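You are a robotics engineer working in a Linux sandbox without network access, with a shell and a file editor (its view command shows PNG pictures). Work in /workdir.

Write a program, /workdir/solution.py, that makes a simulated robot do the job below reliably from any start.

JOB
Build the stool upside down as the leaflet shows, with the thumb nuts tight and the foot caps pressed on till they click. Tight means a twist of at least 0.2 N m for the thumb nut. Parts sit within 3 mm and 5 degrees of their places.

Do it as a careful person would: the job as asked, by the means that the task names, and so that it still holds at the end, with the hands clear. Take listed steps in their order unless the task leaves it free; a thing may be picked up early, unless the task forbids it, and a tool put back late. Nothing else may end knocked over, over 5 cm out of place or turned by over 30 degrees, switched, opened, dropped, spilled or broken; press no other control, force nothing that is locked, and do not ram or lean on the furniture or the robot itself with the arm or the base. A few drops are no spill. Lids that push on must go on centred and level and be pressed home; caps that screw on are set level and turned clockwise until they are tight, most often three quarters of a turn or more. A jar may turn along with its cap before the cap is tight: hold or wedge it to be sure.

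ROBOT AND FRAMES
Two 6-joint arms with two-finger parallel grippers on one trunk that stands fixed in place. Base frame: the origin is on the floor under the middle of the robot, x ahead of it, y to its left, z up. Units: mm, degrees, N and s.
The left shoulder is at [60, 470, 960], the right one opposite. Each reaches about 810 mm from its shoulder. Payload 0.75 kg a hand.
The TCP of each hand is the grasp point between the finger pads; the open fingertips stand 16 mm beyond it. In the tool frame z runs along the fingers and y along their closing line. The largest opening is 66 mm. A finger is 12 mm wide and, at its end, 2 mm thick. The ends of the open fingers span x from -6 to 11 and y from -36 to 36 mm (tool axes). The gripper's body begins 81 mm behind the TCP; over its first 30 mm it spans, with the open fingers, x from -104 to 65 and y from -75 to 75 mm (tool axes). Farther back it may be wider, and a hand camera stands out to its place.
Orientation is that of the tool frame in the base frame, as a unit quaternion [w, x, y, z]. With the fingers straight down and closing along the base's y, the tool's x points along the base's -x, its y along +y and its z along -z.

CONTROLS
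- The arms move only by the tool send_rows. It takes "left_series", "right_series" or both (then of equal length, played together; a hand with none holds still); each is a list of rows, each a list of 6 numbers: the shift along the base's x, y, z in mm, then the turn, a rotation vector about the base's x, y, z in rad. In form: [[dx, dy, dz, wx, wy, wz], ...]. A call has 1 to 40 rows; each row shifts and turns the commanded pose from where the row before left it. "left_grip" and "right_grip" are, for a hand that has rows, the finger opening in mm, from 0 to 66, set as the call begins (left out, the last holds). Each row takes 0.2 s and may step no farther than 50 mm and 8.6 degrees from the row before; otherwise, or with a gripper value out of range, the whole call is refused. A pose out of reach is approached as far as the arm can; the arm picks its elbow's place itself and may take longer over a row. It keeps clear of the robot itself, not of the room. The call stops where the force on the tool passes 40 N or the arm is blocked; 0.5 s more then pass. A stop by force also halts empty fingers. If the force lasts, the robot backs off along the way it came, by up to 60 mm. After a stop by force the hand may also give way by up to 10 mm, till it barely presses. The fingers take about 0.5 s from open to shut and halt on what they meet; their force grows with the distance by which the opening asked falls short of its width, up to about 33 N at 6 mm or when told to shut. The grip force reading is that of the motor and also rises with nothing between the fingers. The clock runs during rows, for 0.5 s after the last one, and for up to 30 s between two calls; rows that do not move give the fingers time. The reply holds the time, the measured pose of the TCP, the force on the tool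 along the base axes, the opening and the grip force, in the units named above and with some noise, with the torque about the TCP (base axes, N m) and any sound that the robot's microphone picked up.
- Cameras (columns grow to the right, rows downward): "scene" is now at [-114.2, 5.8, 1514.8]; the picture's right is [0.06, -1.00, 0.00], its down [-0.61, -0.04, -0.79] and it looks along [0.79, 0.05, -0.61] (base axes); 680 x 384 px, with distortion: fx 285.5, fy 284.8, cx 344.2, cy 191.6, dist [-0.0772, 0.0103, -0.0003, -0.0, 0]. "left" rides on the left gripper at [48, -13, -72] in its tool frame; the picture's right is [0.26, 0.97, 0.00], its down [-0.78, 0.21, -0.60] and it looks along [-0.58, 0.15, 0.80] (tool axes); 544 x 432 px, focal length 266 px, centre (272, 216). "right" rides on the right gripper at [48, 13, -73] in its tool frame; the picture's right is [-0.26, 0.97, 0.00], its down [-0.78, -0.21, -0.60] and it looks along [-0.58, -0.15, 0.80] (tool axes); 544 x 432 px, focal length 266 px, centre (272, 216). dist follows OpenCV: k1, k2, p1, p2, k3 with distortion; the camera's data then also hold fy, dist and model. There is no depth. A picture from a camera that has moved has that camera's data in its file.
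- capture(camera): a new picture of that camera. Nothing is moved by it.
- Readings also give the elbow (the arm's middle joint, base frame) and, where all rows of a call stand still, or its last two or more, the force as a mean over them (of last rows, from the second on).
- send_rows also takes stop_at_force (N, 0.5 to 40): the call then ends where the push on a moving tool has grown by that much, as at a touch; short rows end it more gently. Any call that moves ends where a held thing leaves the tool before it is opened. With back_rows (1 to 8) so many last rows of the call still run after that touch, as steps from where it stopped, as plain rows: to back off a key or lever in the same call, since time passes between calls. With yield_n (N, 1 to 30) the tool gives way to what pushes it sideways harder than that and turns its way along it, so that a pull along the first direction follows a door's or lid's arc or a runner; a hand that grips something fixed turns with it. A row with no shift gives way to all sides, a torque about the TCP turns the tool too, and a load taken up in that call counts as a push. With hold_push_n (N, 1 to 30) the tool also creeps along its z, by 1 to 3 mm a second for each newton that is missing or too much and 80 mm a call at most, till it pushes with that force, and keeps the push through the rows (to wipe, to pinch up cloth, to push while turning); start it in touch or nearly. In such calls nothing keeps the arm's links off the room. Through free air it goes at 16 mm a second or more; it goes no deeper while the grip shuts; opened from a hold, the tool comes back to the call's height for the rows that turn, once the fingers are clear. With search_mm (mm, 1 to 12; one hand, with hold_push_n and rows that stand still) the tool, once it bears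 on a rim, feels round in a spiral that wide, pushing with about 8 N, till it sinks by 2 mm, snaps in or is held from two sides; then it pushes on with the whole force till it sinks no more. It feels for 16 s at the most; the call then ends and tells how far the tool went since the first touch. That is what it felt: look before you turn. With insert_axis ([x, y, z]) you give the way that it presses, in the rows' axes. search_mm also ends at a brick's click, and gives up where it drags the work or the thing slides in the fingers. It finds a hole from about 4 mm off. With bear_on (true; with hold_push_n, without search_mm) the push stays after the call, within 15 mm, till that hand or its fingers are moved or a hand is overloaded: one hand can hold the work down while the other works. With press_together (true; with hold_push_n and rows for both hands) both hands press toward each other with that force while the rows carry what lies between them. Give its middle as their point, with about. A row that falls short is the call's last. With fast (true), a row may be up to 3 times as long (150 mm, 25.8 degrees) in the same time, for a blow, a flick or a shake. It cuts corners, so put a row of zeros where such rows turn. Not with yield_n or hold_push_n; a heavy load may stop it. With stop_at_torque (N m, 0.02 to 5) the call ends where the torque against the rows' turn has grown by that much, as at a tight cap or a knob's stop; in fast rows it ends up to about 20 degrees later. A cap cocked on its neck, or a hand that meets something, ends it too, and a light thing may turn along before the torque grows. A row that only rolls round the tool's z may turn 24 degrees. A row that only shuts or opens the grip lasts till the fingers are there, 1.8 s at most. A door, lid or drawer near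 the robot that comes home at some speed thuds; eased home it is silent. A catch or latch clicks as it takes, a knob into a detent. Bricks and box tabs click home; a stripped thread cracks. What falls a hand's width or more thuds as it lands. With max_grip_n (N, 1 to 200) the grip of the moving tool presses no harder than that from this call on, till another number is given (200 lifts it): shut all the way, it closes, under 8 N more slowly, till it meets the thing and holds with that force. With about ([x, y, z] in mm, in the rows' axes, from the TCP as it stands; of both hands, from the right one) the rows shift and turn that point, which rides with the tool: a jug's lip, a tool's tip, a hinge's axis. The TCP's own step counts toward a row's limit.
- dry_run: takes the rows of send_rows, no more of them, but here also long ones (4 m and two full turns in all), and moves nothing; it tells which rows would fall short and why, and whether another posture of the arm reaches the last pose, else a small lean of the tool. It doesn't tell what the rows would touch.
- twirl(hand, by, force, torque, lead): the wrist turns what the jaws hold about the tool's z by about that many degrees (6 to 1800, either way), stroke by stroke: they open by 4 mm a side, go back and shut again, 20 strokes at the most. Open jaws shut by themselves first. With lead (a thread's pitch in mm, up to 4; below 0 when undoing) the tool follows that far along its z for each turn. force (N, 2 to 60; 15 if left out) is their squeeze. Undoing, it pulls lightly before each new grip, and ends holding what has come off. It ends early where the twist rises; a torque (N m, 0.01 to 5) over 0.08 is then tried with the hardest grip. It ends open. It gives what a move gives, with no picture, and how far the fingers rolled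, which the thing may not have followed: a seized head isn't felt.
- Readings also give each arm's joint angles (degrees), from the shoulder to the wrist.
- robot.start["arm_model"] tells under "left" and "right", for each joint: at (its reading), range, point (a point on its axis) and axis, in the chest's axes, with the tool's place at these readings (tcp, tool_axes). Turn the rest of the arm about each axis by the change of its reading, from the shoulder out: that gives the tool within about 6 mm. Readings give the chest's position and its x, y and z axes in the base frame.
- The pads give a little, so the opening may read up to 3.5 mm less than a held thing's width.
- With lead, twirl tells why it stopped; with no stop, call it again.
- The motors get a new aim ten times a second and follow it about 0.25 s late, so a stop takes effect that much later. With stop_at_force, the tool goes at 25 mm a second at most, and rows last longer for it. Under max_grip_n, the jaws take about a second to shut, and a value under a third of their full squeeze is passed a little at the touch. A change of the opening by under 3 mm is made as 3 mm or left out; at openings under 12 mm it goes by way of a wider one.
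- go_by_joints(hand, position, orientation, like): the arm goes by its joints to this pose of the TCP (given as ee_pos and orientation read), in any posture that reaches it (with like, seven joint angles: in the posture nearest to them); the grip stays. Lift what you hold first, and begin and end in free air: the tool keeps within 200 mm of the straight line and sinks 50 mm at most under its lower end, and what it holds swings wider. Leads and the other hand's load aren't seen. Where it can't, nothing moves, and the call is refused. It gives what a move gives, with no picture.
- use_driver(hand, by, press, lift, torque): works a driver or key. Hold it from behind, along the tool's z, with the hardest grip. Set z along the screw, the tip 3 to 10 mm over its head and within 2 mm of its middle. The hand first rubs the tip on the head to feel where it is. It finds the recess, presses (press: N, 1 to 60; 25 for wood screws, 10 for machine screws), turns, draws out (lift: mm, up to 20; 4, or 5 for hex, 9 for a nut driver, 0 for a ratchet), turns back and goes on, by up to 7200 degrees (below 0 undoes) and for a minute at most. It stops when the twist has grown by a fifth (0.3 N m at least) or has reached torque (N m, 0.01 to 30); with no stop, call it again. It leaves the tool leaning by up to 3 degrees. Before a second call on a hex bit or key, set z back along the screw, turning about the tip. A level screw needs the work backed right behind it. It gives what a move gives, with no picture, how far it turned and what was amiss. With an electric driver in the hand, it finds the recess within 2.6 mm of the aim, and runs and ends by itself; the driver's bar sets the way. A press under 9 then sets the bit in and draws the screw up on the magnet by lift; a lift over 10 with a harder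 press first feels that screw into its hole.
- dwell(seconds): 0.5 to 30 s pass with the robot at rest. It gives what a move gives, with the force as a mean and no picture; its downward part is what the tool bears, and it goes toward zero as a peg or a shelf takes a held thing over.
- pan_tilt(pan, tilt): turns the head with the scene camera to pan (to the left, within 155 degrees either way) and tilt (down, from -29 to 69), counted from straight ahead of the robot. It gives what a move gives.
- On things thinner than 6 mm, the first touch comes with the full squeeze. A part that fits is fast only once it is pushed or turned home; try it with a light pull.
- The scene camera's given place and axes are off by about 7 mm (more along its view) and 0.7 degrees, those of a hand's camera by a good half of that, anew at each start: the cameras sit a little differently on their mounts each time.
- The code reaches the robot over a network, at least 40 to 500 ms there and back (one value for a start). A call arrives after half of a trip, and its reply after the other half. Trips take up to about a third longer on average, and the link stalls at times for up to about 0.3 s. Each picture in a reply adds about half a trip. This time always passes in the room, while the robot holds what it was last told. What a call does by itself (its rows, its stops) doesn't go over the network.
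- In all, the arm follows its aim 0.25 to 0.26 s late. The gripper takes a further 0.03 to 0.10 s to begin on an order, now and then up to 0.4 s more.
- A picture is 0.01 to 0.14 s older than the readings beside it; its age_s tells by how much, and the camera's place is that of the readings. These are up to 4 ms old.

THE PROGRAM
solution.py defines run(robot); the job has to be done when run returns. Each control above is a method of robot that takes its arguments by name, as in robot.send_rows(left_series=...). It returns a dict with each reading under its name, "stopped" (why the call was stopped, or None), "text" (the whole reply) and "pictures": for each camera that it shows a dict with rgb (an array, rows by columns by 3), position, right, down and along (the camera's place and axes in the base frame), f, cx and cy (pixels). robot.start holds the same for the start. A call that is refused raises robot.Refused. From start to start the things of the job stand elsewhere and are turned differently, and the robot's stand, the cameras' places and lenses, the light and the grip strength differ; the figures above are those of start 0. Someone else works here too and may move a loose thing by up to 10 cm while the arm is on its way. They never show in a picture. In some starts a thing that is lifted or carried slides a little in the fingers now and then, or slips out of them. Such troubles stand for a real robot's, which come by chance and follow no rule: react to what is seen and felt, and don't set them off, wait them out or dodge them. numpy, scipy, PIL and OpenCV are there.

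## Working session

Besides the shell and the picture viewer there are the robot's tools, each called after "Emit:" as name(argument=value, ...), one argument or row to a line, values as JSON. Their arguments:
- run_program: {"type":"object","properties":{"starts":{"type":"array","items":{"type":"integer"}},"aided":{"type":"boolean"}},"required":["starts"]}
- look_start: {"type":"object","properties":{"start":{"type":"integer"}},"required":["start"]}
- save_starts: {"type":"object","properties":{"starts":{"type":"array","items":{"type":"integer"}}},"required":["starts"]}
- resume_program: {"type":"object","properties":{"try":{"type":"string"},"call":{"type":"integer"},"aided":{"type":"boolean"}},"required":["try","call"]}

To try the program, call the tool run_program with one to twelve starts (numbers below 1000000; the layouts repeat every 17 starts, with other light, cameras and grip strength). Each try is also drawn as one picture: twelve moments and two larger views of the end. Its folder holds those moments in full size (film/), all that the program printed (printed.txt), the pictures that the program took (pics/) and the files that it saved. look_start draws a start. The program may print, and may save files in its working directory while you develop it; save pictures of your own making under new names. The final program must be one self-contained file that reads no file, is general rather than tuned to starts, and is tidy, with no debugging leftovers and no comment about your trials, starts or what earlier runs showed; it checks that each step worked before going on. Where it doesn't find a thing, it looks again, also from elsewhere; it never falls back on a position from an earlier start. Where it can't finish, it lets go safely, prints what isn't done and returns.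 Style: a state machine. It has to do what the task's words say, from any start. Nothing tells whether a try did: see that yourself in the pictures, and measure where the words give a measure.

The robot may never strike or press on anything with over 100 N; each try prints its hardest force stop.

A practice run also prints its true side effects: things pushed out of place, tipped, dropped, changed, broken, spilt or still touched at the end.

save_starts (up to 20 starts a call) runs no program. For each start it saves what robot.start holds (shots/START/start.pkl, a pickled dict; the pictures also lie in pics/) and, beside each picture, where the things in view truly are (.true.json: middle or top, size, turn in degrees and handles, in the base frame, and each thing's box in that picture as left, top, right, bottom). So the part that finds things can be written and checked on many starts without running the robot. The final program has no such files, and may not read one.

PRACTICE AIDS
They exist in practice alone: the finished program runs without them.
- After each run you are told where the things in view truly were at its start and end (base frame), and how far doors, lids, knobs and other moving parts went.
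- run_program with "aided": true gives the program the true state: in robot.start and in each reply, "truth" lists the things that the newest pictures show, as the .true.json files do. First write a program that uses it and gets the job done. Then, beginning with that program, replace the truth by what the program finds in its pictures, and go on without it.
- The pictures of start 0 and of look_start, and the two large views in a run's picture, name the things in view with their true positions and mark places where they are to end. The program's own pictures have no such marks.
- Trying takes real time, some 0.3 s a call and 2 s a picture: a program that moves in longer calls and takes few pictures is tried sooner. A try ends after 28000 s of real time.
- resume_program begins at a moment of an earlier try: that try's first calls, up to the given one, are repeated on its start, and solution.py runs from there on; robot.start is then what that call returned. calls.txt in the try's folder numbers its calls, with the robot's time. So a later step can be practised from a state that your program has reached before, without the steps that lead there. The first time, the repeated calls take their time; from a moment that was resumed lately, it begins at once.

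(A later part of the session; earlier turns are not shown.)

```bash
cd /workdir; cat src/l_job.py
```

```text
# ---------------------------------------------------------------- the job

SURVEY_VIEWS = [(290, 440, 1020, -15, 0), (430, 470, 1000, 15, 0), (420, 240, 1000, -30, 10), (290, 130, 1020, -15, 0)]
HOLD, AXIS = Pose(None, GRIP), Pose(None, GRIP * (0.5, 0, 1))
TIGHT, NUT_TRAVEL = 0.3, 6.0
SEATED = spread((0.5, 0.5, 0.1), 0.03, 0.3)
MOST_UPSETS, MOST_MOVES, MOST_PULLS, MOST_TRIES, MOST_STROKES = 30, 70, 12, 5, 70


class State(enum.Enum):
    SURVEY, CHOOSE, SEARCH, DRAW_SEAT, PICK, SET_DOWN, FIT, CHECK, TIGHTEN, PRESS, REGROUP, DONE, GIVE_UP = range(13)


class Slot:
    """A place on the stool that wants a part."""

    def __init__(self, kind, x, y, z, yaw=0.0):
        self.kind, self.pose = kind, Pose.flat(x, y, z, yaw)
        self.thing, self.fast = None, kind not in (NUT, CAP)

    def holds(self, thing, seat):
        """Whether the thing sits here as it should; a nut or a cap may still have some way to go."""
        off = (seat.place * self.pose).inv * thing.place
        aside, most_lean = (4.5, 7) if self.kind is CAP else (2.6, {WASHER: 6, NUT: 7}.get(self.kind, 2))
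        return (thing.kind is self.kind and np.linalg.norm(off.t[:2]) < aside and off.lean < most_lean
                and -2.5 < off.t[2] < {NUT: NUT_TRAVEL + 2, CAP: 12}.get(self.kind, 1.8)
                and (not self.kind.period or abs(wrap(off.yaw, self.kind.period)) < (8 if self.kind is CAP else 2.5)))

    def seated(self, pose):
        """The pose of a part that is seen at this pose and lies flat here; a leg has no play."""
        return self.pose if self.kind is LEG else Pose.flat(*pose.t[:2], self.pose.t[2], pose.yaw)


def stool_slots(grain):
    """The leaflet's steps in their order. The straps run along the wood's grain."""
    strap, washer, nut = np.cumsum([SEAT_TOP + PLATE_TOP, STRAP_TOP, WASHER_TOP])
    return [*(Slot(LEG, *corner * POST_AT, SEAT_TOP, 90 * k) for k, corner in enumerate(CORNERS)),
            *(Slot(STRAP, 0, at, strap) if grain > 0 else Slot(STRAP, at, 0, strap, 90) for at in (-STUD_AT, STUD_AT)),
            *(Slot(WASHER, *corner * STUD_AT, washer) for corner in CORNERS),
            *(Slot(NUT, *corner * STUD_AT, nut) for corner in CORNERS),
            *(Slot(CAP, *corner * POST_AT, SEAT_TOP + POST_TOP - CAP_DEPTH) for corner in CORNERS)]


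class Joint:
    """A held part and its place on the seat or on a leg, both measured at the mouth of the part's hole."""

    def __init__(self, move, world):
        self.thing, self.mouth = move.thing, Pose(None, PLATE_HOLE * (move.thing.kind is LEG))
        self.base, self.local = world.seat, move.slot.pose * Pose(about(2, move.turn))
        if move.thing.kind is CAP:
            self.base = min(world.of(LEG), key=lambda leg: np.linalg.norm((leg.place.t - move.goal.t)[:2]))
            self.local = Pose.flat(0, 0, POST_TOP - CAP_DEPTH, 90 * round((move.goal.yaw - self.base.place.yaw) / 90))
            world.belief.loosen(self.base, spread((0.3, 0.3, 0.1), 0.03))

    @property
    def place(self):
        return self.base.place * self.local

    @property
    def frame(self):
        return self.thing.pose * self.mouth

    @property
    def miss(self):
        return (self.thing.place * self.mouth).t - self.goal(0).t

    @property
    def lean(self):
        return (self.place.inv * self.thing.place).lean

    def goal(self, height):
        return (self.place * self.mouth).shifted(height * Z)

    def tool(self, height):
        return self.goal(height) * self.frame.inv


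def clearance(thing, level):
    return thing.place(thing.kind.corners)[:, 2].min() - level


class Job:
    """The state machine: each state does one thing, checks it and names the next state."""

    def __init__(self, robot):
        self.cell = Cell(robot)
        self.world, self.belief, self.arms = self.cell.world, self.cell.belief, self.cell.arms
        self.planner = self.move = self.slot = self.last_seen = None
        self.slots = []
        self.upsets = self.moves = self.pulls = 0
        self.state = State.SURVEY

    def run(self):
        while self.state not in (State.DONE, State.GIVE_UP):
            save_state(self, self.state.name)  #DBG
            try:
                self.state = getattr(self, self.state.name.lower())()
            except (Upset, self.cell.robot.Refused) as upset:
                dbg("UPSET", self.state.name, repr(upset))  #DBG
                self.upsets += 1
                self.planner and self.planner.shun(self.move, self.state is State.PICK)
                self.state = State.REGROUP if self.upsets < MOST_UPSETS + 5 else State.GIVE_UP
        self.finish()

    # states

    def survey(self):
        cell = self.cell
        for arm in self.arms:
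            arm.find_mount(Picture(cell.robot.start["pictures"][arm.name]))
            cell.aim_anew(arm, arm.q + (0, -2, 0, 0, 2, 0))
        for arm in self.arms:
            cell.park(arm)
        cell.overlook()
        for arm, (x, y, z, yaw, tilt) in itertools.product(self.arms, SURVEY_VIEWS):
            cell.travel(arm, Pose(about(2, yaw * arm.side) @ about(1, -tilt) @ DOWN, (x, y * arm.side, z)))
            cell.look(arm, 620)
        if self.world.seat is None:
            raise Upset("the seat is not in sight")
        self.planner, self.slots = Planner(self.world, self.arms, cell.robot.start), stool_slots(self.world.grain)
        return State.CHOOSE

    def choose(self):
        world, self.move = self.world, None
        for slot, thing in itertools.product(self.slots, world.things):
            if slot.thing is None and thing.loose and slot.holds(thing, world.seat):
                slot.thing, thing.loose = thing, False
                if slot.fast:
                    self.belief.hand_over(thing, world.seat, slot.seated(world.seat.place.inv * thing.place), SEATED)
        if self.moves > MOST_MOVES or self.upsets > MOST_UPSETS:
            return State.GIVE_UP
        self.slot = next((slot for slot in self.slots if slot.thing and not slot.fast), None)
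        if self.slot:
            return State.TIGHTEN if self.slot.kind is NUT else State.PRESS
        kind = next((slot.kind for slot in self.slots if slot.thing is None), None)
        if kind is None:
            return State.DONE
        if {kind, LEG} & set(world.short_of()):
            return State.SEARCH
        if self.pulls < MOST_PULLS and not any(slot.thing for slot in self.slots) and self.planner.stud_reach(np.zeros(3)) > NUT_REACH:
            return State.DRAW_SEAT
        things, slots = [t for t in world.of(kind) if t.loose], [s for s in self.slots if s.kind is kind and s.thing is None]
        self.move = self.planner.next_move(things, slots)
        return State.PICK

    def search(self):
        """Looks where the missing thing was last seen, at dark spots in the head's picture, then all over the table."""
        cell, world = self.cell, self.world
        wanted = {LEG, next(slot.kind for slot in self.slots if slot.thing is None)}
        for arm in self.arms:
            cell.park(arm)
        picture = cell.overlook()
        claim(picture, [t for t in world.things if t.kind is not SEAT])
        hints = [p.t for p in spot(picture, NUT, WORK_AREA, TABLE_Z, 0.5) if world.inside_table(p.t) > 8][:6]
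        near = world.seat.place.t if self.last_seen is None else self.last_seen
        sweep = sorted((p for p in grid(range(290, 900, 130), range(-650, 651, 130), [TABLE_Z]) if world.inside_table(p) > 0),
                       key=lambda p: np.linalg.norm(p - near))
        eyes = []
        for point in [near * (1, 1, 0) + TABLE_Z * Z + (0, 0, SEAT_TOP), *hints, *sweep]:
            if not wanted & set(world.short_of()):
                return State.CHOOSE
            self._look_at(point, eyes)
        return State.GIVE_UP if wanted & set(world.short_of()) else State.CHOOSE

    def draw_seat(self):
        """Draws the seat nearer by a stud, a little at a time and by the stud that keeps it from turning."""
        cell, seat, planner = self.cell, self.world.seat, self.planner
        shift, in_the_way = planner.seat_shift()
        dbg("  seat at", seat.place.t, "%.1f" % seat.place.yaw, "reach %.0f" % planner.stud_reach(np.zeros(3)), "shift", shift, [t.kind.name for t in in_the_way])  #DBG
        if in_the_way:
            self.move = planner.to_spot(in_the_way[0], keep_out=lambda p, room: planner.swept_gap(p[None], 1.2 * shift) < room + 25)
            return State.PICK
        if not shift.any():
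            self.pulls = MOST_PULLS
            return State.CHOOSE
        self.pulls += 1
        levers = STUDS @ seat.place.r.T
        turned = wrap(seat.place.yaw, 90)
        leading = np.argsort(-levers @ shift)[:2]
        stud = STUDS[min(leading, key=lambda k: np.cross(levers[k], shift)[2] * turned)]
        self.move = planner.pinch(stud)
        arm, handling = self.move.arm, HANDLING[SEAT]
        self._close_in(self.move)
        if abs(arm.width - handling.width) > 2.5:
            raise Upset("missed the stud")
        before = arm.place
        pull = unit(shift) * (1.25 * min(np.linalg.norm(shift), 22 + 5 * abs(turned), 42) + 5)
        cell.line(arm, before.shifted(pull), 6, free=False)
        cell.aim_anew(arm)
        moved = (arm.place(GRIP) - before(GRIP)) * (1, 1, 0)
        spin = np.cross(seat.place.r @ stud, moved)[2] / 22000
        seat.pose = seat.pose.nudged(np.r_[moved - np.cross(spin * Z, seat.place.r @ stud), 0, 0, spin])
        self.belief.loosen(seat, spread((2, 2, 0), 0, 3), seat.pose(stud))
        self._withdraw(arm, handling)
        cell.look(arm)
        return State.CHOOSE

    def pick(self):
        cell, move = self.cell, self.move
        if move.cost > WORST_COST:
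            return State.GIVE_UP
        arm, thing, handling = move.arm, move.thing, HANDLING[move.thing.kind]
        dbg("PICK", thing.kind.name, thing.place.t, arm.name, "cost %.1f" % move.cost, "tilt %.0f" % (180 - move.grasp.lean), "to", move.goal.t, "slot" if move.slot else "spot")  #DBG
        self.moves += 1
        self.last_seen = thing.place(thing.kind.middle)
        self._close_in(move)
        if abs(arm.width - handling.width) > 2.5:
            self.belief.loosen(thing, spread((3, 3, 0.5), 0, 5))
            raise Upset("missed the " + thing.kind.name)
        pose = arm.place.inv * thing.place
        pose = pose.shifted(-Y * pose(move.grasp(GRIP) * (thing.kind is LEG, thing.kind is LEG, 1))[1])
        self.belief.hand_over(thing, arm, pose, spread((1, 0.3, 1), 1.5), GRIP)
        thing.loose, arm.held = False, thing
        arm.load, arm.load_at = handling.weight, pose(handling.centre)
        if move.slides:
            cell.slide(arm, move.goal.shifted(Z))
        else:
            cell.line(arm, arm.place.shifted((handling.entry + 22) * Z), 10)
            self._look_at_held(arm)
        return State.FIT if move.slot else State.SET_DOWN

    def set_down(self):
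        cell, move = self.cell, self.move
        arm, thing = move.arm, move.thing
        if np.linalg.norm((thing.place.t - move.goal.t)[:2]) > 25 and not move.slides:
            cell.travel(arm, move.goal.shifted(28 * Z) * thing.pose.inv)
        cell.look(arm)
        goal = Pose.flat(*thing.place.t[:2], move.goal.t[2], thing.place.yaw)
        with contextlib.suppress(Upset):
            if clearance(thing, goal.t[2]) > 8:
                cell.line(arm, goal.shifted(6 * Z) * thing.pose.inv, 8)
            if clearance(thing, goal.t[2]) > 1.5:
                cell.lower(arm, thing.pose, goal, 2.5 * (thing.kind is not LEG))
        self._let_go(arm)
        self.world.lay(thing, Pose.flat(*thing.place.t[:2], goal.t[2], thing.place.yaw), spread((3, 3, 0.2), 0.1, 3))
        thing.loose = True
        self._withdraw(arm, HANDLING[thing.kind])
        cell.look(arm)
        return State.CHOOSE

    def fit(self):
        """Brings the held part over its stud or post, and tries till it goes on."""
        cell, move, seat = self.cell, self.move, self.world.seat
        arm, thing, entry = move.arm, move.thing, HANDLING[move.thing.kind].entry
        joint = Joint(move, self.world)
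        self.belief.loosen(seat, spread((0.7, 0.7, 0), 0, 0.2))
        above = joint.tool(entry + 26)
        if arm.pinned(arm.joints_for(above, None)):
            above = above.shifted(8 * unit((arm.shoulder - above.t) * (1, 1, 0)))
        cell.travel(arm, above)
        for _ in range(MOST_TRIES):
            self._hover(joint)
            if self._put_on(joint):
                break
            cell.aim_anew(arm)
            cell.line(arm, arm.place.shifted((entry + 12 - joint.miss[2]) * Z), 8, free=False)
        else:
            raise Upset("the %s does not go on" % thing.kind.name)
        self._let_go(arm)
        self.belief.hand_over(thing, seat, seat.place.inv * joint.place.shifted(NUT_TRAVEL * Z * (thing.kind is NUT)),
                              spread((0.8, 0.8, 2.5), 1.5))
        self._withdraw(arm, HANDLING[thing.kind])
        return State.CHECK

    def check(self):
        move, seat = self.move, self.world.seat
        thing, eyes = move.thing, [move.arm.camera.place.t]
        if thing.kind is CAP and move.slot.fast:
            move.slot.thing = thing
            self.belief.loosen(thing, SEATED, kept=0.0)
            self.cell.look(move.arm)
            return State.CHOOSE
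        support = self.cell.look(move.arm).get(thing, 0)
        dbg("CHECK", thing.kind.name, "%.2f" % support, D(thing.place.minus(move.goal)))  #DBG
        while (support < 0.45 or not move.slot.holds(thing, seat)) and len(eyes) < 3:
            self.belief.loosen(thing, spread((1, 1, 3), 2))
            support = self._look_at(thing.place(thing.kind.middle * (1, 1, 0)), eyes).get(thing, 0)
            dbg("CHECK again", thing.kind.name, "%.2f" % support, D(thing.place.minus(move.goal)))  #DBG
        if support < 0.35:
            self.last_seen = thing.place.t
            self.world.forget(thing)
        thing.loose = True
        if not (support >= 0.35 and move.slot.holds(thing, seat)):
            raise Upset("the %s does not sit right" % thing.kind.name)
        return State.CHOOSE

    def tighten(self):
        """Turns the nut clockwise, stroke by stroke, till it is down and bears the twist."""
        cell, slot, seat = self.cell, self.slot, self.world.seat
        nut, handling = slot.thing, HANDLING[NUT]
        arm, middle, angle = self.planner.strokes(nut)

        def height():
            return (seat.place.inv * nut.place).t[2] - slot.pose.t[2]

        def goal(r, back=0):
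            return Pose(r, (seat.place * slot.pose)((0, 0, np.clip(height(), 0, NUT_TRAVEL) + 10)) - back * r[:, 2])

        cell.travel(arm, goal(middle.r, 45) * AXIS.inv, handling.opening)
        cell.look(arm)
        cell.line(arm, goal(middle.r) * AXIS.inv, 10)
        first, stalls = arm.aim[5] - angle / 2, 0
        for stroke in range(MOST_STROKES):
            self._roll(arm, first - arm.aim[5], handling.opening)
            if stroke % 4 == 0 or stalls:
                self.belief.loosen(nut, spread((0.1, 0.1, 0.7), 0.2))
                cell.look(arm, 250)
            miss = goal(middle.r).t - (arm.place * AXIS).t
            if stroke == 0 or np.any(abs(miss @ arm.place.r) > (2.2, 2.8, 1.8)):
                cell.settle(arm, AXIS, goal(arm.place.r), spread(1.2, 3), 3)
                cell.aim_anew(arm)
            turned, twist = self._roll(arm, angle, 0, stop_at_torque=0.25)
            if turned < angle - 8:
                twist = self._roll(arm, 2.5, 0)[1]
            dbg("STROKE", stroke, "turned %.0f twist %.2f width %.1f" % (turned, twist, arm.width), "height %.1f" % height(), "miss", miss @ arm.place.r)  #DBG
            if abs(arm.width - handling.width) > 3.5:
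                raise Upset("lost hold of the nut")
            nut.pose = nut.pose.shifted(-np.clip(height(), 0, turned / 360) * Z)
            stalls = stalls + 1 if twist > TIGHT else 0
            if stalls > 2 or stalls and height() < 1.0:
                break
        if not stalls or height() > 2.5:
            raise Upset("the nut does not come tight")
        slot.fast = True
        cell.aim_anew(arm)
        self._withdraw(arm, handling)
        return State.CHOOSE

    def press(self):
        """Presses a cap that has not clicked from above, with the shut fingers."""
        cell, slot, seat = self.cell, self.slot, self.world.seat
        cap, tips = slot.thing, Pose(None, GRIP + 2.3 * Z)
        self.move = self.planner.pinch(seat.place.inv(cap.place((0, 0, CAP_TOP + 12))))
        arm = self.move.arm

        def goal(height):
            return Pose(seat.place.r @ self.move.grasp.r, cap.place((0, 0, CAP_TOP)) + height * Z)

        cell.travel(arm, goal(40) * tips.inv, 0)
        cell.look(arm)
        cell.line(arm, goal(8) * tips.inv, 10)
        cell.look(arm)
        cell.settle(arm, tips, goal(5), spread(1.5, 3, 10))
        cell.lower(arm, tips, goal(0), 2.5)
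        clicked = self._press_home(arm, tips.t)
        cell.aim_anew(arm)
        self._rise(arm, 45)
        self.belief.loosen(cap, spread((0.3, 0.3, 3), 2))
        cell.look(arm)
        slot.fast = clicked or (seat.place.inv * cap.place).t[2] < slot.pose.t[2] + 1
        if not slot.fast:
            raise Upset("the cap does not click")
        return State.CHOOSE

    def regroup(self):
        """After an upset: puts down what is held, or takes the empty hand out of the way."""
        cell = self.cell
        for arm in self.arms:
            thing = arm.held
            if thing and abs(arm.width - HANDLING[thing.kind].width) < 4:
                cell.look(arm)
                self.move = self.planner.put_away(arm)
                low = clearance(thing, self.world.table.place.t[2]) < STUD_TOP + 5
                if low and np.linalg.norm((self.move.goal.t - thing.place.t)[:2]) > 25:
                    self._rise(arm, HANDLING[thing.kind].entry + 10)
                return State.SET_DOWN
            if thing:
                self.last_seen = thing.place(thing.kind.middle)
                self.world.forget(thing)
                arm.held, arm.load = None, 0.0
            if not arm.parked:
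                cell.aim_anew(arm)
                cell.grip(arm, max(arm.width + 12, 32) if arm.width < 30 else arm.width)
                self._rise(arm, 45)
                cell.look(arm)
        return State.CHOOSE if self.planner else State.SURVEY

    def finish(self):
        for arm in self.arms:
            with contextlib.suppress(Upset, self.cell.robot.Refused):
                if arm.held:
                    self._leave_below(arm)
                self.cell.park(arm)
        undone = [slot.kind.name for slot in self.slots if not (slot.thing and slot.fast)] if self.slots else ["everything"]
        print("The stool is built." if not undone else "Not done: " + ", ".join(undone) + ".")

    # parts of states

    def _rise(self, arm, height):
        for shift in (height * Z, -height * arm.place.r[:, 2]):
            with contextlib.suppress(Upset):
                return self.cell.line(arm, arm.place.shifted(shift), 10, free=False)

    def _leave_below(self, arm):
        """Lowers what the arm holds till it rests on something, and lets go."""
        thing = arm.held
        with contextlib.suppress(Upset):
            for _ in range(3):
                self.cell.lower(arm, thing.pose, thing.place.shifted(-clearance(thing, self.world.table.place.t[2]) * Z), 1.5)
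        self._let_go(arm)
        self.world.lay(thing, thing.place, ASKEW)
        self._withdraw(arm, HANDLING[thing.kind])

    def _look_at(self, point, eyes):
        view = self.planner.view(point, eyes)
        if view.cost > 20:
            eyes.append(point)
            return {}
        self.cell.travel(view.arm, view.goal, 66)
        eyes.append(view.arm.camera.place.t)
        return self.cell.look(view.arm, 480)

    def _close_in(self, move):
        """Brings the open fingers round the thing, looking on the way, and shuts them."""
        cell, arm, thing, kind, handling = self.cell, move.arm, move.thing, move.thing.kind, HANDLING[move.thing.kind]
        planned, flat = thing.place, kind is WASHER and self.world.lies_flat(thing)
        grasp, frame = move.grasp, HOLD
        if flat:
            frame = Pose(None, GRIP + (np.clip(-12 * grasp.r[2, 0], -3.5, 3.5), 0, 2.3))
            grasp = Pose(grasp.r) * frame.inv

        def tool(back):
            return thing.place * grasp * Pose(None, -back * Z)

        cell.travel(arm, tool(handling.standoff), handling.opening)
        self.belief.loosen(thing, spread((1.5, 1.5, 0.1), 0, 1.5 if kind.period else 0))
        for back in (0.4 * handling.standoff, 4 if flat else 0):
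            support = cell.look(arm).get(thing, 0)
            off = thing.place.minus(planned)
            if thing not in self.world.things or thing.kind is not kind or np.linalg.norm(off[:3]) > 14 or abs(off[5]) > 0.25:
                self.move = None
                raise Upset("the %s is not where it was" % kind.name)
            if support < kind.least_support:
                self.belief.loosen(thing, spread((4, 4, 0.5), 0, 5))
                raise Upset("the %s is not seen clearly" % kind.name)
            cell.line(arm, tool(back), 12)
        cell.look(arm)
        across = 0.7 if kind is WASHER else 1.0
        cell.settle(arm, frame, tool(3 if flat else 0) * frame, spread((across, across, 1.5 if flat else across), 1.5, 1 if kind.period else 5))
        if flat:
            cell.lower(arm, frame, tool(0) * frame, 2.0)
        cell.grip(arm, 0)
        dbg("  gripped", kind.name, arm.width, arm.squeeze, D((arm.place * frame).minus(tool(0) * frame)))  #DBG

    def _hover(self, joint):
        """Lines the held part up just over its stud or post."""
        arm, kind, entry = self.move.arm, joint.thing.kind, HANDLING[joint.thing.kind].entry
        self._look_at_held(arm)
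        self.cell.line(arm, joint.tool(entry + 7), 8)
        self._look_at_held(arm)
        tolerance = spread((2, 2, 3), 2 if kind in (WASHER, NUT) else 0.8, 0.6 if kind.period else 9)
        self.cell.settle(arm, joint.frame, joint.goal(entry + 6), tolerance, 3)
        if self._look_at_held(arm) < kind.least_support:
            raise Upset("the %s is not seen clearly in the hand" % kind.name)

    def _put_on(self, joint):
        """Feels the part onto its stud or post and takes it down. Tells whether it got there."""
        cell, arm, kind, handling = self.cell, self.move.arm, joint.thing.kind, HANDLING[joint.thing.kind]
        entered = cell.feel_in(arm, joint.frame, joint.goal(handling.entry - 0.5))
        cell.heard = ""
        if kind is CAP or kind is NUT and not entered:
            entered = cell.search_in(arm, 20 if kind is CAP else 6)
        if cell.heard_click():
            self.move.slot.fast = True
            return True
        if not entered:
            return False
        self._look_at_held(arm)
        dbg("  entered", joint.miss, "%.1f" % joint.lean)  #DBG
        if joint.miss[2] > handling.entry - 1.5 or np.linalg.norm(joint.miss[:2]) > 3.5:
            return False
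        if kind is CAP:
            self.move.slot.fast = joint.miss[2] < 10 and self._press_home(arm, joint.thing.pose((0, 0, CAP_TOP / 2)))
            return joint.miss[2] < 10
        rest, press = {LEG: (0, 4), STRAP: (0, 2.5), WASHER: (3.5, 0), NUT: (NUT_TRAVEL, 0)}[kind]
        with contextlib.suppress(Upset):
            cell.lower(arm, joint.frame, joint.goal(rest), press)
        if kind in (WASHER, NUT):
            return True
        self._look_at_held(arm)
        dbg("  down", joint.miss, "%.1f" % joint.lean)  #DBG
        return joint.miss[2] < 4.5 and joint.lean < 4

    def _look_at_held(self, arm):
        """Makes sure that the thing is still well held. Returns its support in the picture."""
        thing, handling = arm.held, HANDLING[arm.held.kind]
        if abs(arm.width - handling.width) > 4:
            raise Upset("dropped the " + thing.kind.name)
        support = self.cell.look(arm).get(thing, 1.0)
        slip = self.move.grasp * thing.pose
        if np.linalg.norm(slip.inv(self.move.grasp(GRIP)) - self.move.grasp(GRIP)) > handling.most_slip or slip.lean > 14:
            raise Upset("the %s has slipped in the fingers" % thing.kind.name)
        return support

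    def _let_go(self, arm):
        thing, arm.held, arm.load = arm.held, None, 0.0
        self.cell.aim_anew(arm)
        self.cell.grip(arm, HANDLING[thing.kind].opening)

    def _withdraw(self, arm, handling):
        if arm.width < handling.opening - 3:
            self.cell.grip(arm, handling.opening)
        self.cell.line(arm, arm.place * Pose(None, -handling.standoff * Z), 14)

    def _press_home(self, arm, point):
        """Presses ever harder till the cap clicks. Tells whether it did."""
        self.cell.heard = ""
        for force in (12, 18, 24, 30):
            self.cell.push(arm, point, force)
            dbg("  pushed", force, arm.force, arm.place(point), self.cell.heard)  #DBG
            if self.cell.heard_click():
                return True
        return False

    def _roll(self, arm, angle, grip, **options):
        """Sets the fingers, then rolls the hand. Returns how far it rolled and the twist against it at the end."""
        axis, count, before = Links(arm.shoulder, arm.aim).tool.r[:, 2], int(abs(angle) / 22) + 1, arm.q[5]
        arm.aim = arm.aim + (0, 0, 0, 0, 0, angle)
        reply = self.cell.play(arm, [[0.0] * 6] * 3 + [[0, 0, 0, *(axis * math.radians(angle / count)).tolist()]] * count, grip, **options)
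        return arm.q[5] - before, -np.dot(reply[arm.name + "_wrist_torque"], axis)


def run(robot):
    robot = Tap(robot)  #DBG
    if RESUME: return resume(robot)  #DBG
    Job(robot).run()
```

```bash
cd /workdir; cat src/j_cell.py src/g_arm.py
```

```text
# ---------------------------------------------------------------- moving and looking

FINE = spread((0.4, 0.4, 1.5), 0.8)
CREEP = np.r_[0.4, 0.1, 0.4, np.radians([0.3, 1, 0.3])]


class Cell:
    """The robot, its moves and its pictures."""

    def __init__(self, robot):
        self.robot, self.world = robot, World()
        self.belief = self.world.belief
        self.arms = [Arm(name, robot.start, self.belief) for name in SIDES]
        self.head, self.heard = None, ""

    def take_in(self, reply):
        for arm in self.arms:
            arm.read(reply)
        self.heard += "".join(line for line in reply["text"].splitlines() if line.startswith("heard"))
        return reply

    def heard_click(self):
        return "snap" in self.heard or "click" in self.heard

    def aim_anew(self, arm, q=None):
        """Sets the arm's command outright, by default so that it rests where it is."""
        q = arm.q if q is None else q
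        arm.aim = q - arm.band(q)[0]
        tool = Links(arm.shoulder, arm.aim).tool
        x, y, z, w = Rotation.from_matrix(tool.r).as_quat().tolist()
        self.take_in(self.robot.go_by_joints(hand=arm.name, position=tool.t.tolist(), orientation=[w, x, y, z],
                                             like=np.insert(arm.aim * arm.signs, 2, 0).tolist()))

    def play(self, arm, rows, grip=None, **options):
        """Sends rows to one arm and returns the reply."""
        if grip is not None:
            options[arm.name + "_grip"] = float(np.clip(grip, 0, 66))
        for first in range(0, len(rows), 40):
            reply = self.take_in(self.robot.send_rows(**{arm.name + "_series": rows[first:first + 40]}, **options))
            if reply["stopped"] or "out of reach" in reply["text"]:
                reply["stopped"] = reply["stopped"] or "out of reach"
                self.aim_anew(arm)
                break
        return reply

    def send(self, arm, aims, grip=None):
        """Leads the command through these aims."""
        stopped = self.play(arm, arm.rows(aims), grip)["stopped"]
        if stopped and "blocked" in stopped and arm.load > 3 and not arm.sliding and arm.burden(arm.q) > arm.strength - 0.8:
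            arm.strength = min(arm.strength, arm.burden(arm.q) - 0.3)
        if stopped:
            raise Upset(stopped)

    def follow(self, arm, path, grip=None, free=True):
        """Takes the joints through these angles, one set for each row."""
        path = arm.within_strength(path)
        if past_ends(np.array(path), -1).any():
            raise Upset("out of reach")
        aims = arm.aims_along(path)
        before = ([arm.q] + path)[max(len(path) - 3, 0)]
        arm.ripple[:], arm.parked = 0, False
        self.send(arm, aims + aims[-1:], grip)
        dbg("  follow", arm.name[0], len(path), "miss", arm.q - path[-1], "F", arm.force)  #DBG
        if free and abs(arm.q - path[-1]).max() > 4:
            self.aim_anew(arm)
            raise Upset("the arm was held up")
        if free:
            arm.learn(before + arm.q - path[-1] if len(path) > 1 else before, 0.25)

    def nudge(self, arm, shift, free=True):
        """Shifts the command without turning it, which the motors follow more finely."""
        before = arm.q
        aim = solve_joints(arm.shoulder, Links(arm.shoulder, arm.aim).tool.shifted(shift), arm.aim)
        if np.isnan(aim).any():
            raise Upset("out of reach")
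        self.send(arm, [aim, aim])
        if free:
            arm.learn(before, 0.0)

    def line(self, arm, goal, step=20.0, grip=None, free=True):
        """Moves the tool straight to this pose, easing in at the end."""
        start, q, path = arm.place, arm.q, []
        twist = goal.minus(start)
        count = int(1.5 * max(np.linalg.norm(twist[:3]) / step, np.linalg.norm(twist[3:]) * 250 / step)) + 1
        for share in np.sin(np.arange(1, count + 1) / count * np.pi / 2):
            q = arm.joints_for(start.nudged(twist * share), q)
            path.append(q)
        self.follow(arm, path, grip, free)

    def slide(self, arm, goal):
        """Slides what the arm holds over the table, which bears the weight that the shoulder cannot."""
        arm.sliding = True
        try:
            self.line(arm, goal * arm.held.pose.inv, 9, free=False)
        finally:
            arm.sliding = False

    def travel(self, arm, goal, grip=None):
        """Takes the tool to this pose round whatever is in the way, with the other arm parked."""
        for other in self.arms:
            if other is not arm:
                self.park(other)
        self._go(arm, goal, grip)

    def park(self, arm):
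        if not arm.parked:
            self._go(arm, Pose(about(2, 20 * arm.side) @ DOWN, (300, 600 * arm.side, 1060)))
            arm.parked = True

    def _go(self, arm, goal, grip=None):
        held, beads = arm.held, hand_beads(arm, max(arm.width, grip or 0))
        upright = held.pose.r[:, 2] if held and held.kind is LEG and held.place.lean < 15 else None
        if held:
            beads = np.vstack([beads, thing_beads(held.kind, held.pose)])
        route = Route(Room.of(self.world), arm, arm.joints_for(goal, None), beads, upright)
        dbg("  route", arm.name[0], "to", goal.t, "q", route.q[-1].round(), "length %.0f least gap %.1f" % (route.steps.sum(), route.gaps.min()))  #DBG
        if route.gaps.min() < min(route.gaps[0], route.gaps[-1], 2) - 1:
            raise Upset("no free way")
        self.follow(arm, route.path(32 if upright is not None else 48), grip)

    def steer(self, arm, frame, move, tolerance, free=True):
        """Makes a small move with a frame on the tool."""
        now = arm.place * frame
        shift, expected = arm.shift_for(now.t, move, tolerance)
        if not free or abs((expected - move) / tolerance).max() < 0.85:
            self.nudge(arm, shift, free)
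            dbg("  nudge", D(move), "by", shift, "exp", D(expected), "got", D((arm.place * frame).minus(now)))  #DBG
        else:
            rates = arm.true_links(arm.q)[0].rates(now.t) / tolerance[:, None]
            turns = np.linalg.solve(rates.T @ rates + 0.5 * np.eye(6), rates.T @ (move / tolerance))
            if turns[1] < 0 and arm.pinned(arm.q):
                rates[:, 1] = 0
                turns = np.linalg.solve(rates.T @ rates + 0.5 * np.eye(6), rates.T @ (move / tolerance))
            self.follow(arm, [arm.q + turns])
            dbg("  joints", D(move), "got", D((arm.place * frame).minus(now)))  #DBG

    def settle(self, arm, frame, goal, tolerance, tries=5):
        """Brings a frame on the tool to its goal. Returns the miss, in tolerances."""
        for _ in range(tries):
            miss = goal.minus(arm.place * frame)
            if np.all(abs(miss) < tolerance):
                break
            self.steer(arm, frame, miss, tolerance)
        return abs(goal.minus(arm.place * frame) / tolerance).max()

    def feel_in(self, arm, frame, goal):
        """Sinks the mouth of a hole over what is to go into it, whose top is at the goal. Tells whether it seems to be in."""
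        touches = 0
        for _ in range(16):
            now = arm.place * frame
            move = np.r_[goal.t - now.t, 0, 0, 0]
            height, aside, pent = -move[2], np.linalg.norm(move[:2]), arm.pent_up(now.t)[2]
            dbg("  feel", D(now.minus(goal)), "pent", arm.pent_up(now.t))  #DBG
            touches += height < 0.3 or pent < -1.5 and height < 2
            if height < -2.8 or touches > 5:
                break
            if pent < -1.5 and height < 1.2 or pent < -4:
                move[2] = min(-3 - pent, 0)
            elif aside > (0.6 if height > 0.3 else 1.4):
                move[2] = -max(0.4 * (height - 1), 0.3)
            else:
                move[2] = -height - 4
            self.steer(arm, frame, move, FINE, free=False)
        return height < -2.8

    def search_in(self, arm, force):
        """Lets the arm feel round for the way in, and press down with this force. Tells whether it found it."""
        stopped = self.play(arm, [[0.0] * 6] * 3, hold_push_n=force, search_mm=4, insert_axis=[0, 0, -1])["stopped"]
        if not stopped:
            self.aim_anew(arm)
        return bool(stopped)

    def lower(self, arm, frame, goal, press=0.0):
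        """Lowers a frame on the tool to its goal, or till so much of the way is pent up, or till it sinks no more."""
        heights = [np.inf] * 5
        for _ in range(14):
            now = arm.place * frame
            move = np.r_[goal.t - now.t, 0, 0, 0]
            height, pent = -move[2], -arm.pent_up(now.t)[2]
            dbg("  lower", D(now.minus(goal)), "pent", arm.pent_up(now.t), "F", arm.force)  #DBG
            stalled = heights[-3 if height < 2.5 else -5] - height < 0.6
            if stalled or pent > (press if height < 1.5 else press + 5) or height < (-2.5 if press else 0.8):
                break
            heights.append(height)
            move[2] = -np.clip(max(height, 0) + 1.3 * press - pent, 1.5, 7)
            self.steer(arm, frame, move, FINE, free=False)

    def push(self, arm, point, force):
        """Presses straight down with a point of the tool, from where the arm stands."""
        arm.load, arm.load_at = -force, point
        middle, slack = arm.band(arm.q)
        arm.load = 0.0
        aim = arm.q - middle + slack * (0, 0.5, 0, 0, 0, 0)
        self.send(arm, [arm.aim + (aim - arm.aim) * share for share in (0.4, 0.7, 1, 1)])

    def grip(self, arm, width):
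        self.send(arm, [arm.aim] * 3, width)

    def look(self, arm, reach=400.0):
        """Takes a picture with the hand's camera and learns from it. Returns the support of the things in it."""
        picture = arm.develop(self.robot.capture(camera=arm.name)["pictures"][arm.name])
        before = arm.place, arm.held and arm.held.pose  #DBG
        if arm.held:
            self.belief.loosen(arm.held, CREEP, GRIP)
        support = self.world.study(picture, arm.camera, reach)
        if support.get(arm.held, 1) < 0.55:
            support[arm.held] = self.world.find_in_hand(picture, arm, HANDLING[arm.held.kind].play, support[arm.held])
        dbg("  look", arm.name[0], D(arm.place.minus(before[0])), " ".join("%s %.2f" % (t.kind.name[:4], s) for t, s in support.items()), *(("| held", support.get(arm.held), D(arm.held.pose.minus(before[1]))) if arm.held else ()))  #DBG
        dbg_look(self, picture, list(support), support)  #DBG
        return support

    def overlook(self):
        """Takes a picture of the whole table with the head's camera and learns from it."""
        if self.head is None:
            self.take_in(self.robot.pan_tilt(pan=0, tilt=52))
        picture = Picture(self.robot.capture(camera="scene")["pictures"]["scene"])
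        if self.head is None:
            self.head = Thing(picture.given)
            self.belief.add(self.head, spread(5, 0.5))
            self.world.chart(picture)
        picture.pose = self.head.place
        for arm in self.arms:
            links = arm.true_links(arm.q)[0]
            block = grid(*[(-1, 1)] * 3)
            for ends, radius in (((links.shoulder, links.elbow), 55), ((links.elbow, links.wrist), 45)):
                picture.cover(picture.blocked, np.vstack([end + radius * block for end in ends]))
            picture.cover(picture.blocked, arm.place(np.vstack([grid((-104, 65), (-75, 75), (-200, -80)), grid([3], (-40, 40), [16])])))
        support = self.world.study(picture, self.head, 1500)
        dbg("  overlook", " ".join("%s %.2f" % (t.kind.name[:4], s) for t, s in support.items()))  #DBG
        dbg_look(self, picture, list(support), support)  #DBG
        return picture


# ---------------------------------------------------------------- an arm with its hand and camera

GRIP = np.array([3.0, 0.0, 14.0])
FINGER_EDGES = [((8.13, 2.34, 16), (17.41, 22.43, -30), 0.5, 16), ((8, 0, 16.3), (-1, 0, 16.3), 0.85, 6),
                ((-1.79, 0, 16), (-25.75, 6.71, -50), 0.95, 20)]
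FINGER_HULLS = [np.array([(8.2, 0, 16.3), (-1.9, 0, 16.3), (8.2, 2.3, 16.3), (-1.9, 2.3, 16.3), (-30, 7.9, -62), (-19, 34, -62),
                          (17.4, 22.4, -30), (21, 3.8, -21), (20, 8, -62), (20, 34, -62)]),
                np.array([(x, y, z) for x, z in ((20, -38), (26, -41), (30, -46), (32, -52), (29, -66), (0, -66)) for y in (7, 25)])]
OFFSETS, BASE, FLEX, WRIST, LOCAL = slice(0, 6), slice(6, 12), slice(12, 18), slice(18, 24), slice(24, 30)
LOCAL_SPREAD = spread(0.6, 0.12)
USUAL_LOADS = np.array([0, 6.5, 3.4, 0, 0.15, 0])
STIFFNESS = np.array([1.7, 3.0, 4.5, 1.0, 1.5, 0.5])
MOST_LAG = 6.3
SHIFT_GRID = np.array(list(itertools.product(range(-4, 5), repeat=3)))


def quaternion_pose(position, q):
    return Pose(Rotation.from_quat([q[1], q[2], q[3], q[0]]).as_matrix(), position)


class Arm:
    """Knows where the hand truly is from the readings, and makes up for the friction of the joints."""

    def __init__(self, name, start, belief):
        self.name, self.side, self.belief = name, SIDES[name], belief
        self.shoulder = np.array([60.0, 470.0 * self.side, 960.0])
        self.signs = np.array([-self.side, 1, 1, -self.side, 1, -self.side])
        self.errors = np.zeros(30)
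        belief.add(self, np.r_[1.8, 1.2, 1.2, 4, 3, 5, spread(2.5, 0.2, 0.01), 0, 0.15, 0.3, 1.5, 1.5, 0, spread(0.8, 0.2), LOCAL_SPREAD])
        self.q = None
        self.read(start)
        self.aim = self.q.copy()
        self.bias, self.ripple = np.zeros((2, 6))
        self.load, self.load_at, self.strength = 0.0, GRIP, 10.3
        picture = Picture(start["pictures"][name])
        self.cast = picture.cast
        self.given_mount = quaternion_pose(start[name + "_ee_pos"], start[name + "_orientation"]).inv * picture.given
        self.camera = Thing(self.given_mount, self)
        belief.add(self.camera, np.zeros(6))
        self.held, self.parked, self.sliding = None, False, False

    # readings

    def read(self, reply):
        told = np.array(reply[self.name + "_joint angles"])[[0, 1, 3, 4, 5, 6]] * self.signs
        self.width, self.squeeze = reply[self.name + "_gripper_width"], reply[self.name + "_gripper_force"]
        self.force = np.array(reply[self.name + "_wrist_force"])
        self.note(quaternion_pose(reply[self.name + "_ee_pos"], reply[self.name + "_orientation"]), told, 0.04)

    def note(self, tool, told, sigma):
        """Takes the joint angles from a reading of the tool's pose and a coarser one of their own."""
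        links = Links(self.shoulder, told)
        scale = 1 / spread(0.06, 0.035)
        rows = np.vstack([links.rates(links.tool.t) * scale[:, None], np.eye(6) / sigma])
        q = told + np.linalg.lstsq(rows, np.r_[tool.minus(links.tool) * scale, np.zeros(6)], rcond=None)[0]
        if self.q is not None:
            kept = math.exp(-np.linalg.norm((q - self.q) * (1, 1, 0.7, 0.5, 0.5, 0.3)) / 20)
            self.belief.fade(self.block[LOCAL], LOCAL_SPREAD, kept)
            self.errors[LOCAL] *= kept
        self.q = q
        self.correct(0)

    # the true pose

    def correct(self, change):
        if np.any(change) or np.isscalar(change):
            self.errors += change
            self.place = self.true_pose(self.q)

    def true_links(self, q):
        loads = Links(self.shoulder, q).loads() - USUAL_LOADS
        return Links(self.shoulder, q + self.errors[OFFSETS] + self.errors[FLEX] * loads), loads

    def true_pose(self, q):
        base = Pose(None, self.shoulder).nudged(self.errors[BASE]) * Pose(None, -self.shoulder)
        return (base * self.true_links(q)[0].tool * Pose().nudged(self.errors[WRIST])).nudged(self.errors[LOCAL])

    def rates(self, point, size):
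        links, loads = self.true_links(self.q)
        joints, lever = links.rates(point), point - self.place.t
        rates = np.zeros((6, size))
        rates[:, self.block] = np.c_[joints, carried(np.eye(3), point - self.shoulder), joints * loads,
                                     carried(self.place.r, lever), carried(np.eye(3), lever)]
        return rates

    def joints_for(self, tool, near):
        """The readings at which the tool truly has this pose."""
        offsets, goal = self.errors[OFFSETS], tool
        for _ in range(3):
            near = solve_joints(self.shoulder, goal, None if near is None else near + offsets) - offsets
            if past_ends(near, 0):
                raise Upset("out of reach")
            goal = goal.nudged(tool.minus(self.true_pose(near)))
        return near

    # the camera

    def finger_points(self):
        points, tangents = [], []
        for side, (a, b, share, count) in itertools.product((1, -1), FINGER_EDGES):
            a, b = ((np.array(p) + (0, self.width / 2, 0)) * (1, side, 1) for p in (a, b))
            points.append(a + (b - a) * np.linspace(0.06, share, count)[:, None])
            tangents.append(np.tile(unit(b - a), (count, 1)))
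        return np.vstack(points), np.vstack(tangents)

    def find_mount(self, picture):
        """Finds where the camera sits on the hand from the outline of the fingers. Returns how well that fits."""
        points, tangents = self.finger_points()
        inner = np.c_[np.full(len(points), 5.0), np.sign(points[:, 1]) * (self.width / 2 + 4), np.minimum(points[:, 2], 10) - 3]

        def outline(mount):
            pixels = picture.project(points, mount)
            normals = unit((picture.project(points + 0.01 * tangents, mount) - pixels)[:, ::-1] * (1, -1))
            return pixels, normals * -np.sign(np.sum(normals * (picture.project(inner, mount) - pixels), 1))[:, None]

        pixels, normals = outline(self.given_mount)
        shown = picture.shows(pixels, 10)
        shifts = np.array(list(itertools.product(np.arange(-14.0, 15), repeat=3)))
        tried = picture.project(points[shown] - shifts[:, None], self.given_mount)
        dark = cv2.GaussianBlur(picture.paint["dark"], (0, 0), 1.5)
        contrast = read_at(dark, tried - 2 * normals[shown]) - read_at(dark, tried + 2 * normals[shown])
        error = np.r_[shifts[np.argmax(np.clip(contrast, 0, 0.5).sum(1) - 0.01 * np.sum(shifts ** 2, 1))], 0, 0, 0]
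        for reach in (7, 4, 2.5):
            pixels, normals = outline(self.given_mount.nudged(error))
            shift, weight = picture.seek(pixels, normals, np.ones(len(pixels), bool), "dark", reach)
            pixels = pixels + normals * shift[:, None]

            def misfit(e):
                off = np.sum((picture.project(points, self.given_mount.nudged(e)) - pixels) * normals, 1)
                return np.r_[off * np.sqrt(weight) * 8 / reach, e / spread(6.0, 0.3)]

            error = optimize.least_squares(misfit, error, loss="soft_l1", x_scale=spread(1.0, 0.3)).x
        self.camera.pose = self.given_mount.nudged(error)
        return np.mean((abs(shift) < 1) & (weight > 0.2))

    def develop(self, data):
        """A picture from the hand's camera, placed where it truly was taken and with the fingers masked."""
        picture = Picture(data, self.cast)
        self.cast = picture.cast
        self.note(picture.given * self.given_mount.inv, self.q, 1.0)
        self.mask_fingers(picture, self.width)
        return picture

    def mask_fingers(self, picture, width):
        picture.pose = self.camera.place
        for hull, side in itertools.product(FINGER_HULLS, (1, -1)):
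            picture.cover(picture.blocked, self.place((hull + (0, width / 2, 0)) * (1, side, 1)))

    # friction and strength

    def burden(self, q):
        links = Links(self.shoulder, q)
        return links.burden(self.load, links.tool(self.load_at))

    def pinned(self, q):
        """Whether the shoulder can only hold and lower its load in this posture, not raise it."""
        return (self.burden(q) > self.strength) & (not self.sliding)

    def within_strength(self, path):
        """The path with the elbow doing the lifting wherever the shoulder cannot."""
        made = [self.q]
        for q in path:
            made.append(with_shoulder_at(self.shoulder, q, made[-1][1]) if q[1] < made[-1][1] and self.pinned(made[-1]) else q)
        return made[1:]

    def band(self, q):
        """For each joint, where it comes to rest relative to its aim: the middle and half the width."""
        links = Links(self.shoulder, q)
        own = links.loads()[1]
        extra = links.moments(links.tool(self.load_at)) * self.load
        middle = np.array([0, 0.55 + 0.13 * own, 0.3, 0, 0, 0]) + extra / STIFFNESS + self.bias
        return middle, np.array([0.17, 0.3 + 0.125 * own, 0.4, 0.12, 0.2, 0.15]) + abs(extra) * (0, 0.125, 0.07, 0.1, 0.1, 0)

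    def strain(self):
        """Where each joint stands relative to the middle of its band, and the band's half width."""
        middle, slack = self.band(self.q)
        return self.q - self.aim - middle - self.ripple, slack

    def at_rest(self, rest, slack):
        """The nearest place in its band at which each joint can stand."""
        return np.clip(rest, -slack, slack + (0, 9 * self.pinned(self.q), 0, 0, 0, 0))

    def pent_up(self, point):
        """How far this point would move if nothing held it."""
        rest, slack = self.strain()
        return Links(self.shoulder, self.q).rates(point)[:3] @ (self.at_rest(rest, slack) - rest)

    def aims_along(self, path):
        """Aims that take the joints through these angles."""
        rest, slack = self.strain()
        aims, before, push = [], self.q, -np.clip(rest / slack, -1, 1) * (abs(rest) < 1.5 * slack)
        if self.pinned(self.q):
            push[1] = min(push[1], 0)
        for q in path:
            moved = abs(q - before) > 0.3 * np.minimum(slack, 0.5)
            push = np.where(moved, np.sign(q - before), push)
            before = np.where(moved, q, before)
            middle, slack = self.band(q)
            aims.append(q - middle + push * slack)
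        return aims

    def shift_for(self, point, wanted, scale):
        """The plain shift of the command that comes nearest to the wanted move of a point, and the move it gives."""
        links = Links(self.shoulder, self.q)
        rates, to_joints = links.rates(point), np.linalg.inv(links.rates(links.tool.t))[:, :3]
        rest, slack = self.strain()
        rest, best = self.at_rest(rest, slack), wanted[:3]
        for step in (1.6, 0.5, 0.15):
            shifts = best + step * SHIFT_GRID
            turns = shifts @ to_joints.T
            moves = (self.at_rest(rest - turns, slack) - rest + turns) @ rates.T
            wound_up = beyond(self.q[1] - self.aim[1] - turns[:, 1], MOST_LAG, 0.1)
            k = np.argmin(np.sum(((moves - wanted) / scale) ** 2, 1) + 0.01 * np.sum(shifts ** 2, 1) + wound_up)
            best = shifts[k]
        return best, moves[k]

    def learn(self, before, rate):
        """After a move through free air, a joint that was just moving stands at the edge of its band."""
        rest, slack = self.strain()
        moving = abs(self.q - before) > 0.25 * np.minimum(slack, 0.6)
        miss = rest - np.where(moving, -np.sign(self.q - before) * slack, self.at_rest(rest, slack))
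        lasting = rate * np.clip(miss, -0.8, 0.8)
        self.bias += lasting
        self.ripple += miss - lasting

    def rows(self, aims):
        """The rows that lead the command through these aims, cut up where a step is too long."""
        rows = []
        for aim in aims:
            for count in itertools.count(1):
                poses = [Links(self.shoulder, self.aim + (aim - self.aim) * k / count).tool for k in range(count + 1)]
                steps = np.array([b.minus(a) for a, b in zip(poses, poses[1:])])
                if np.all(np.linalg.norm(steps[:, :3], axis=1) < 49) and np.all(np.linalg.norm(steps[:, 3:], axis=1) < 0.148):
                    break
            rows += steps.tolist()
            self.aim = aim
        return rows
```

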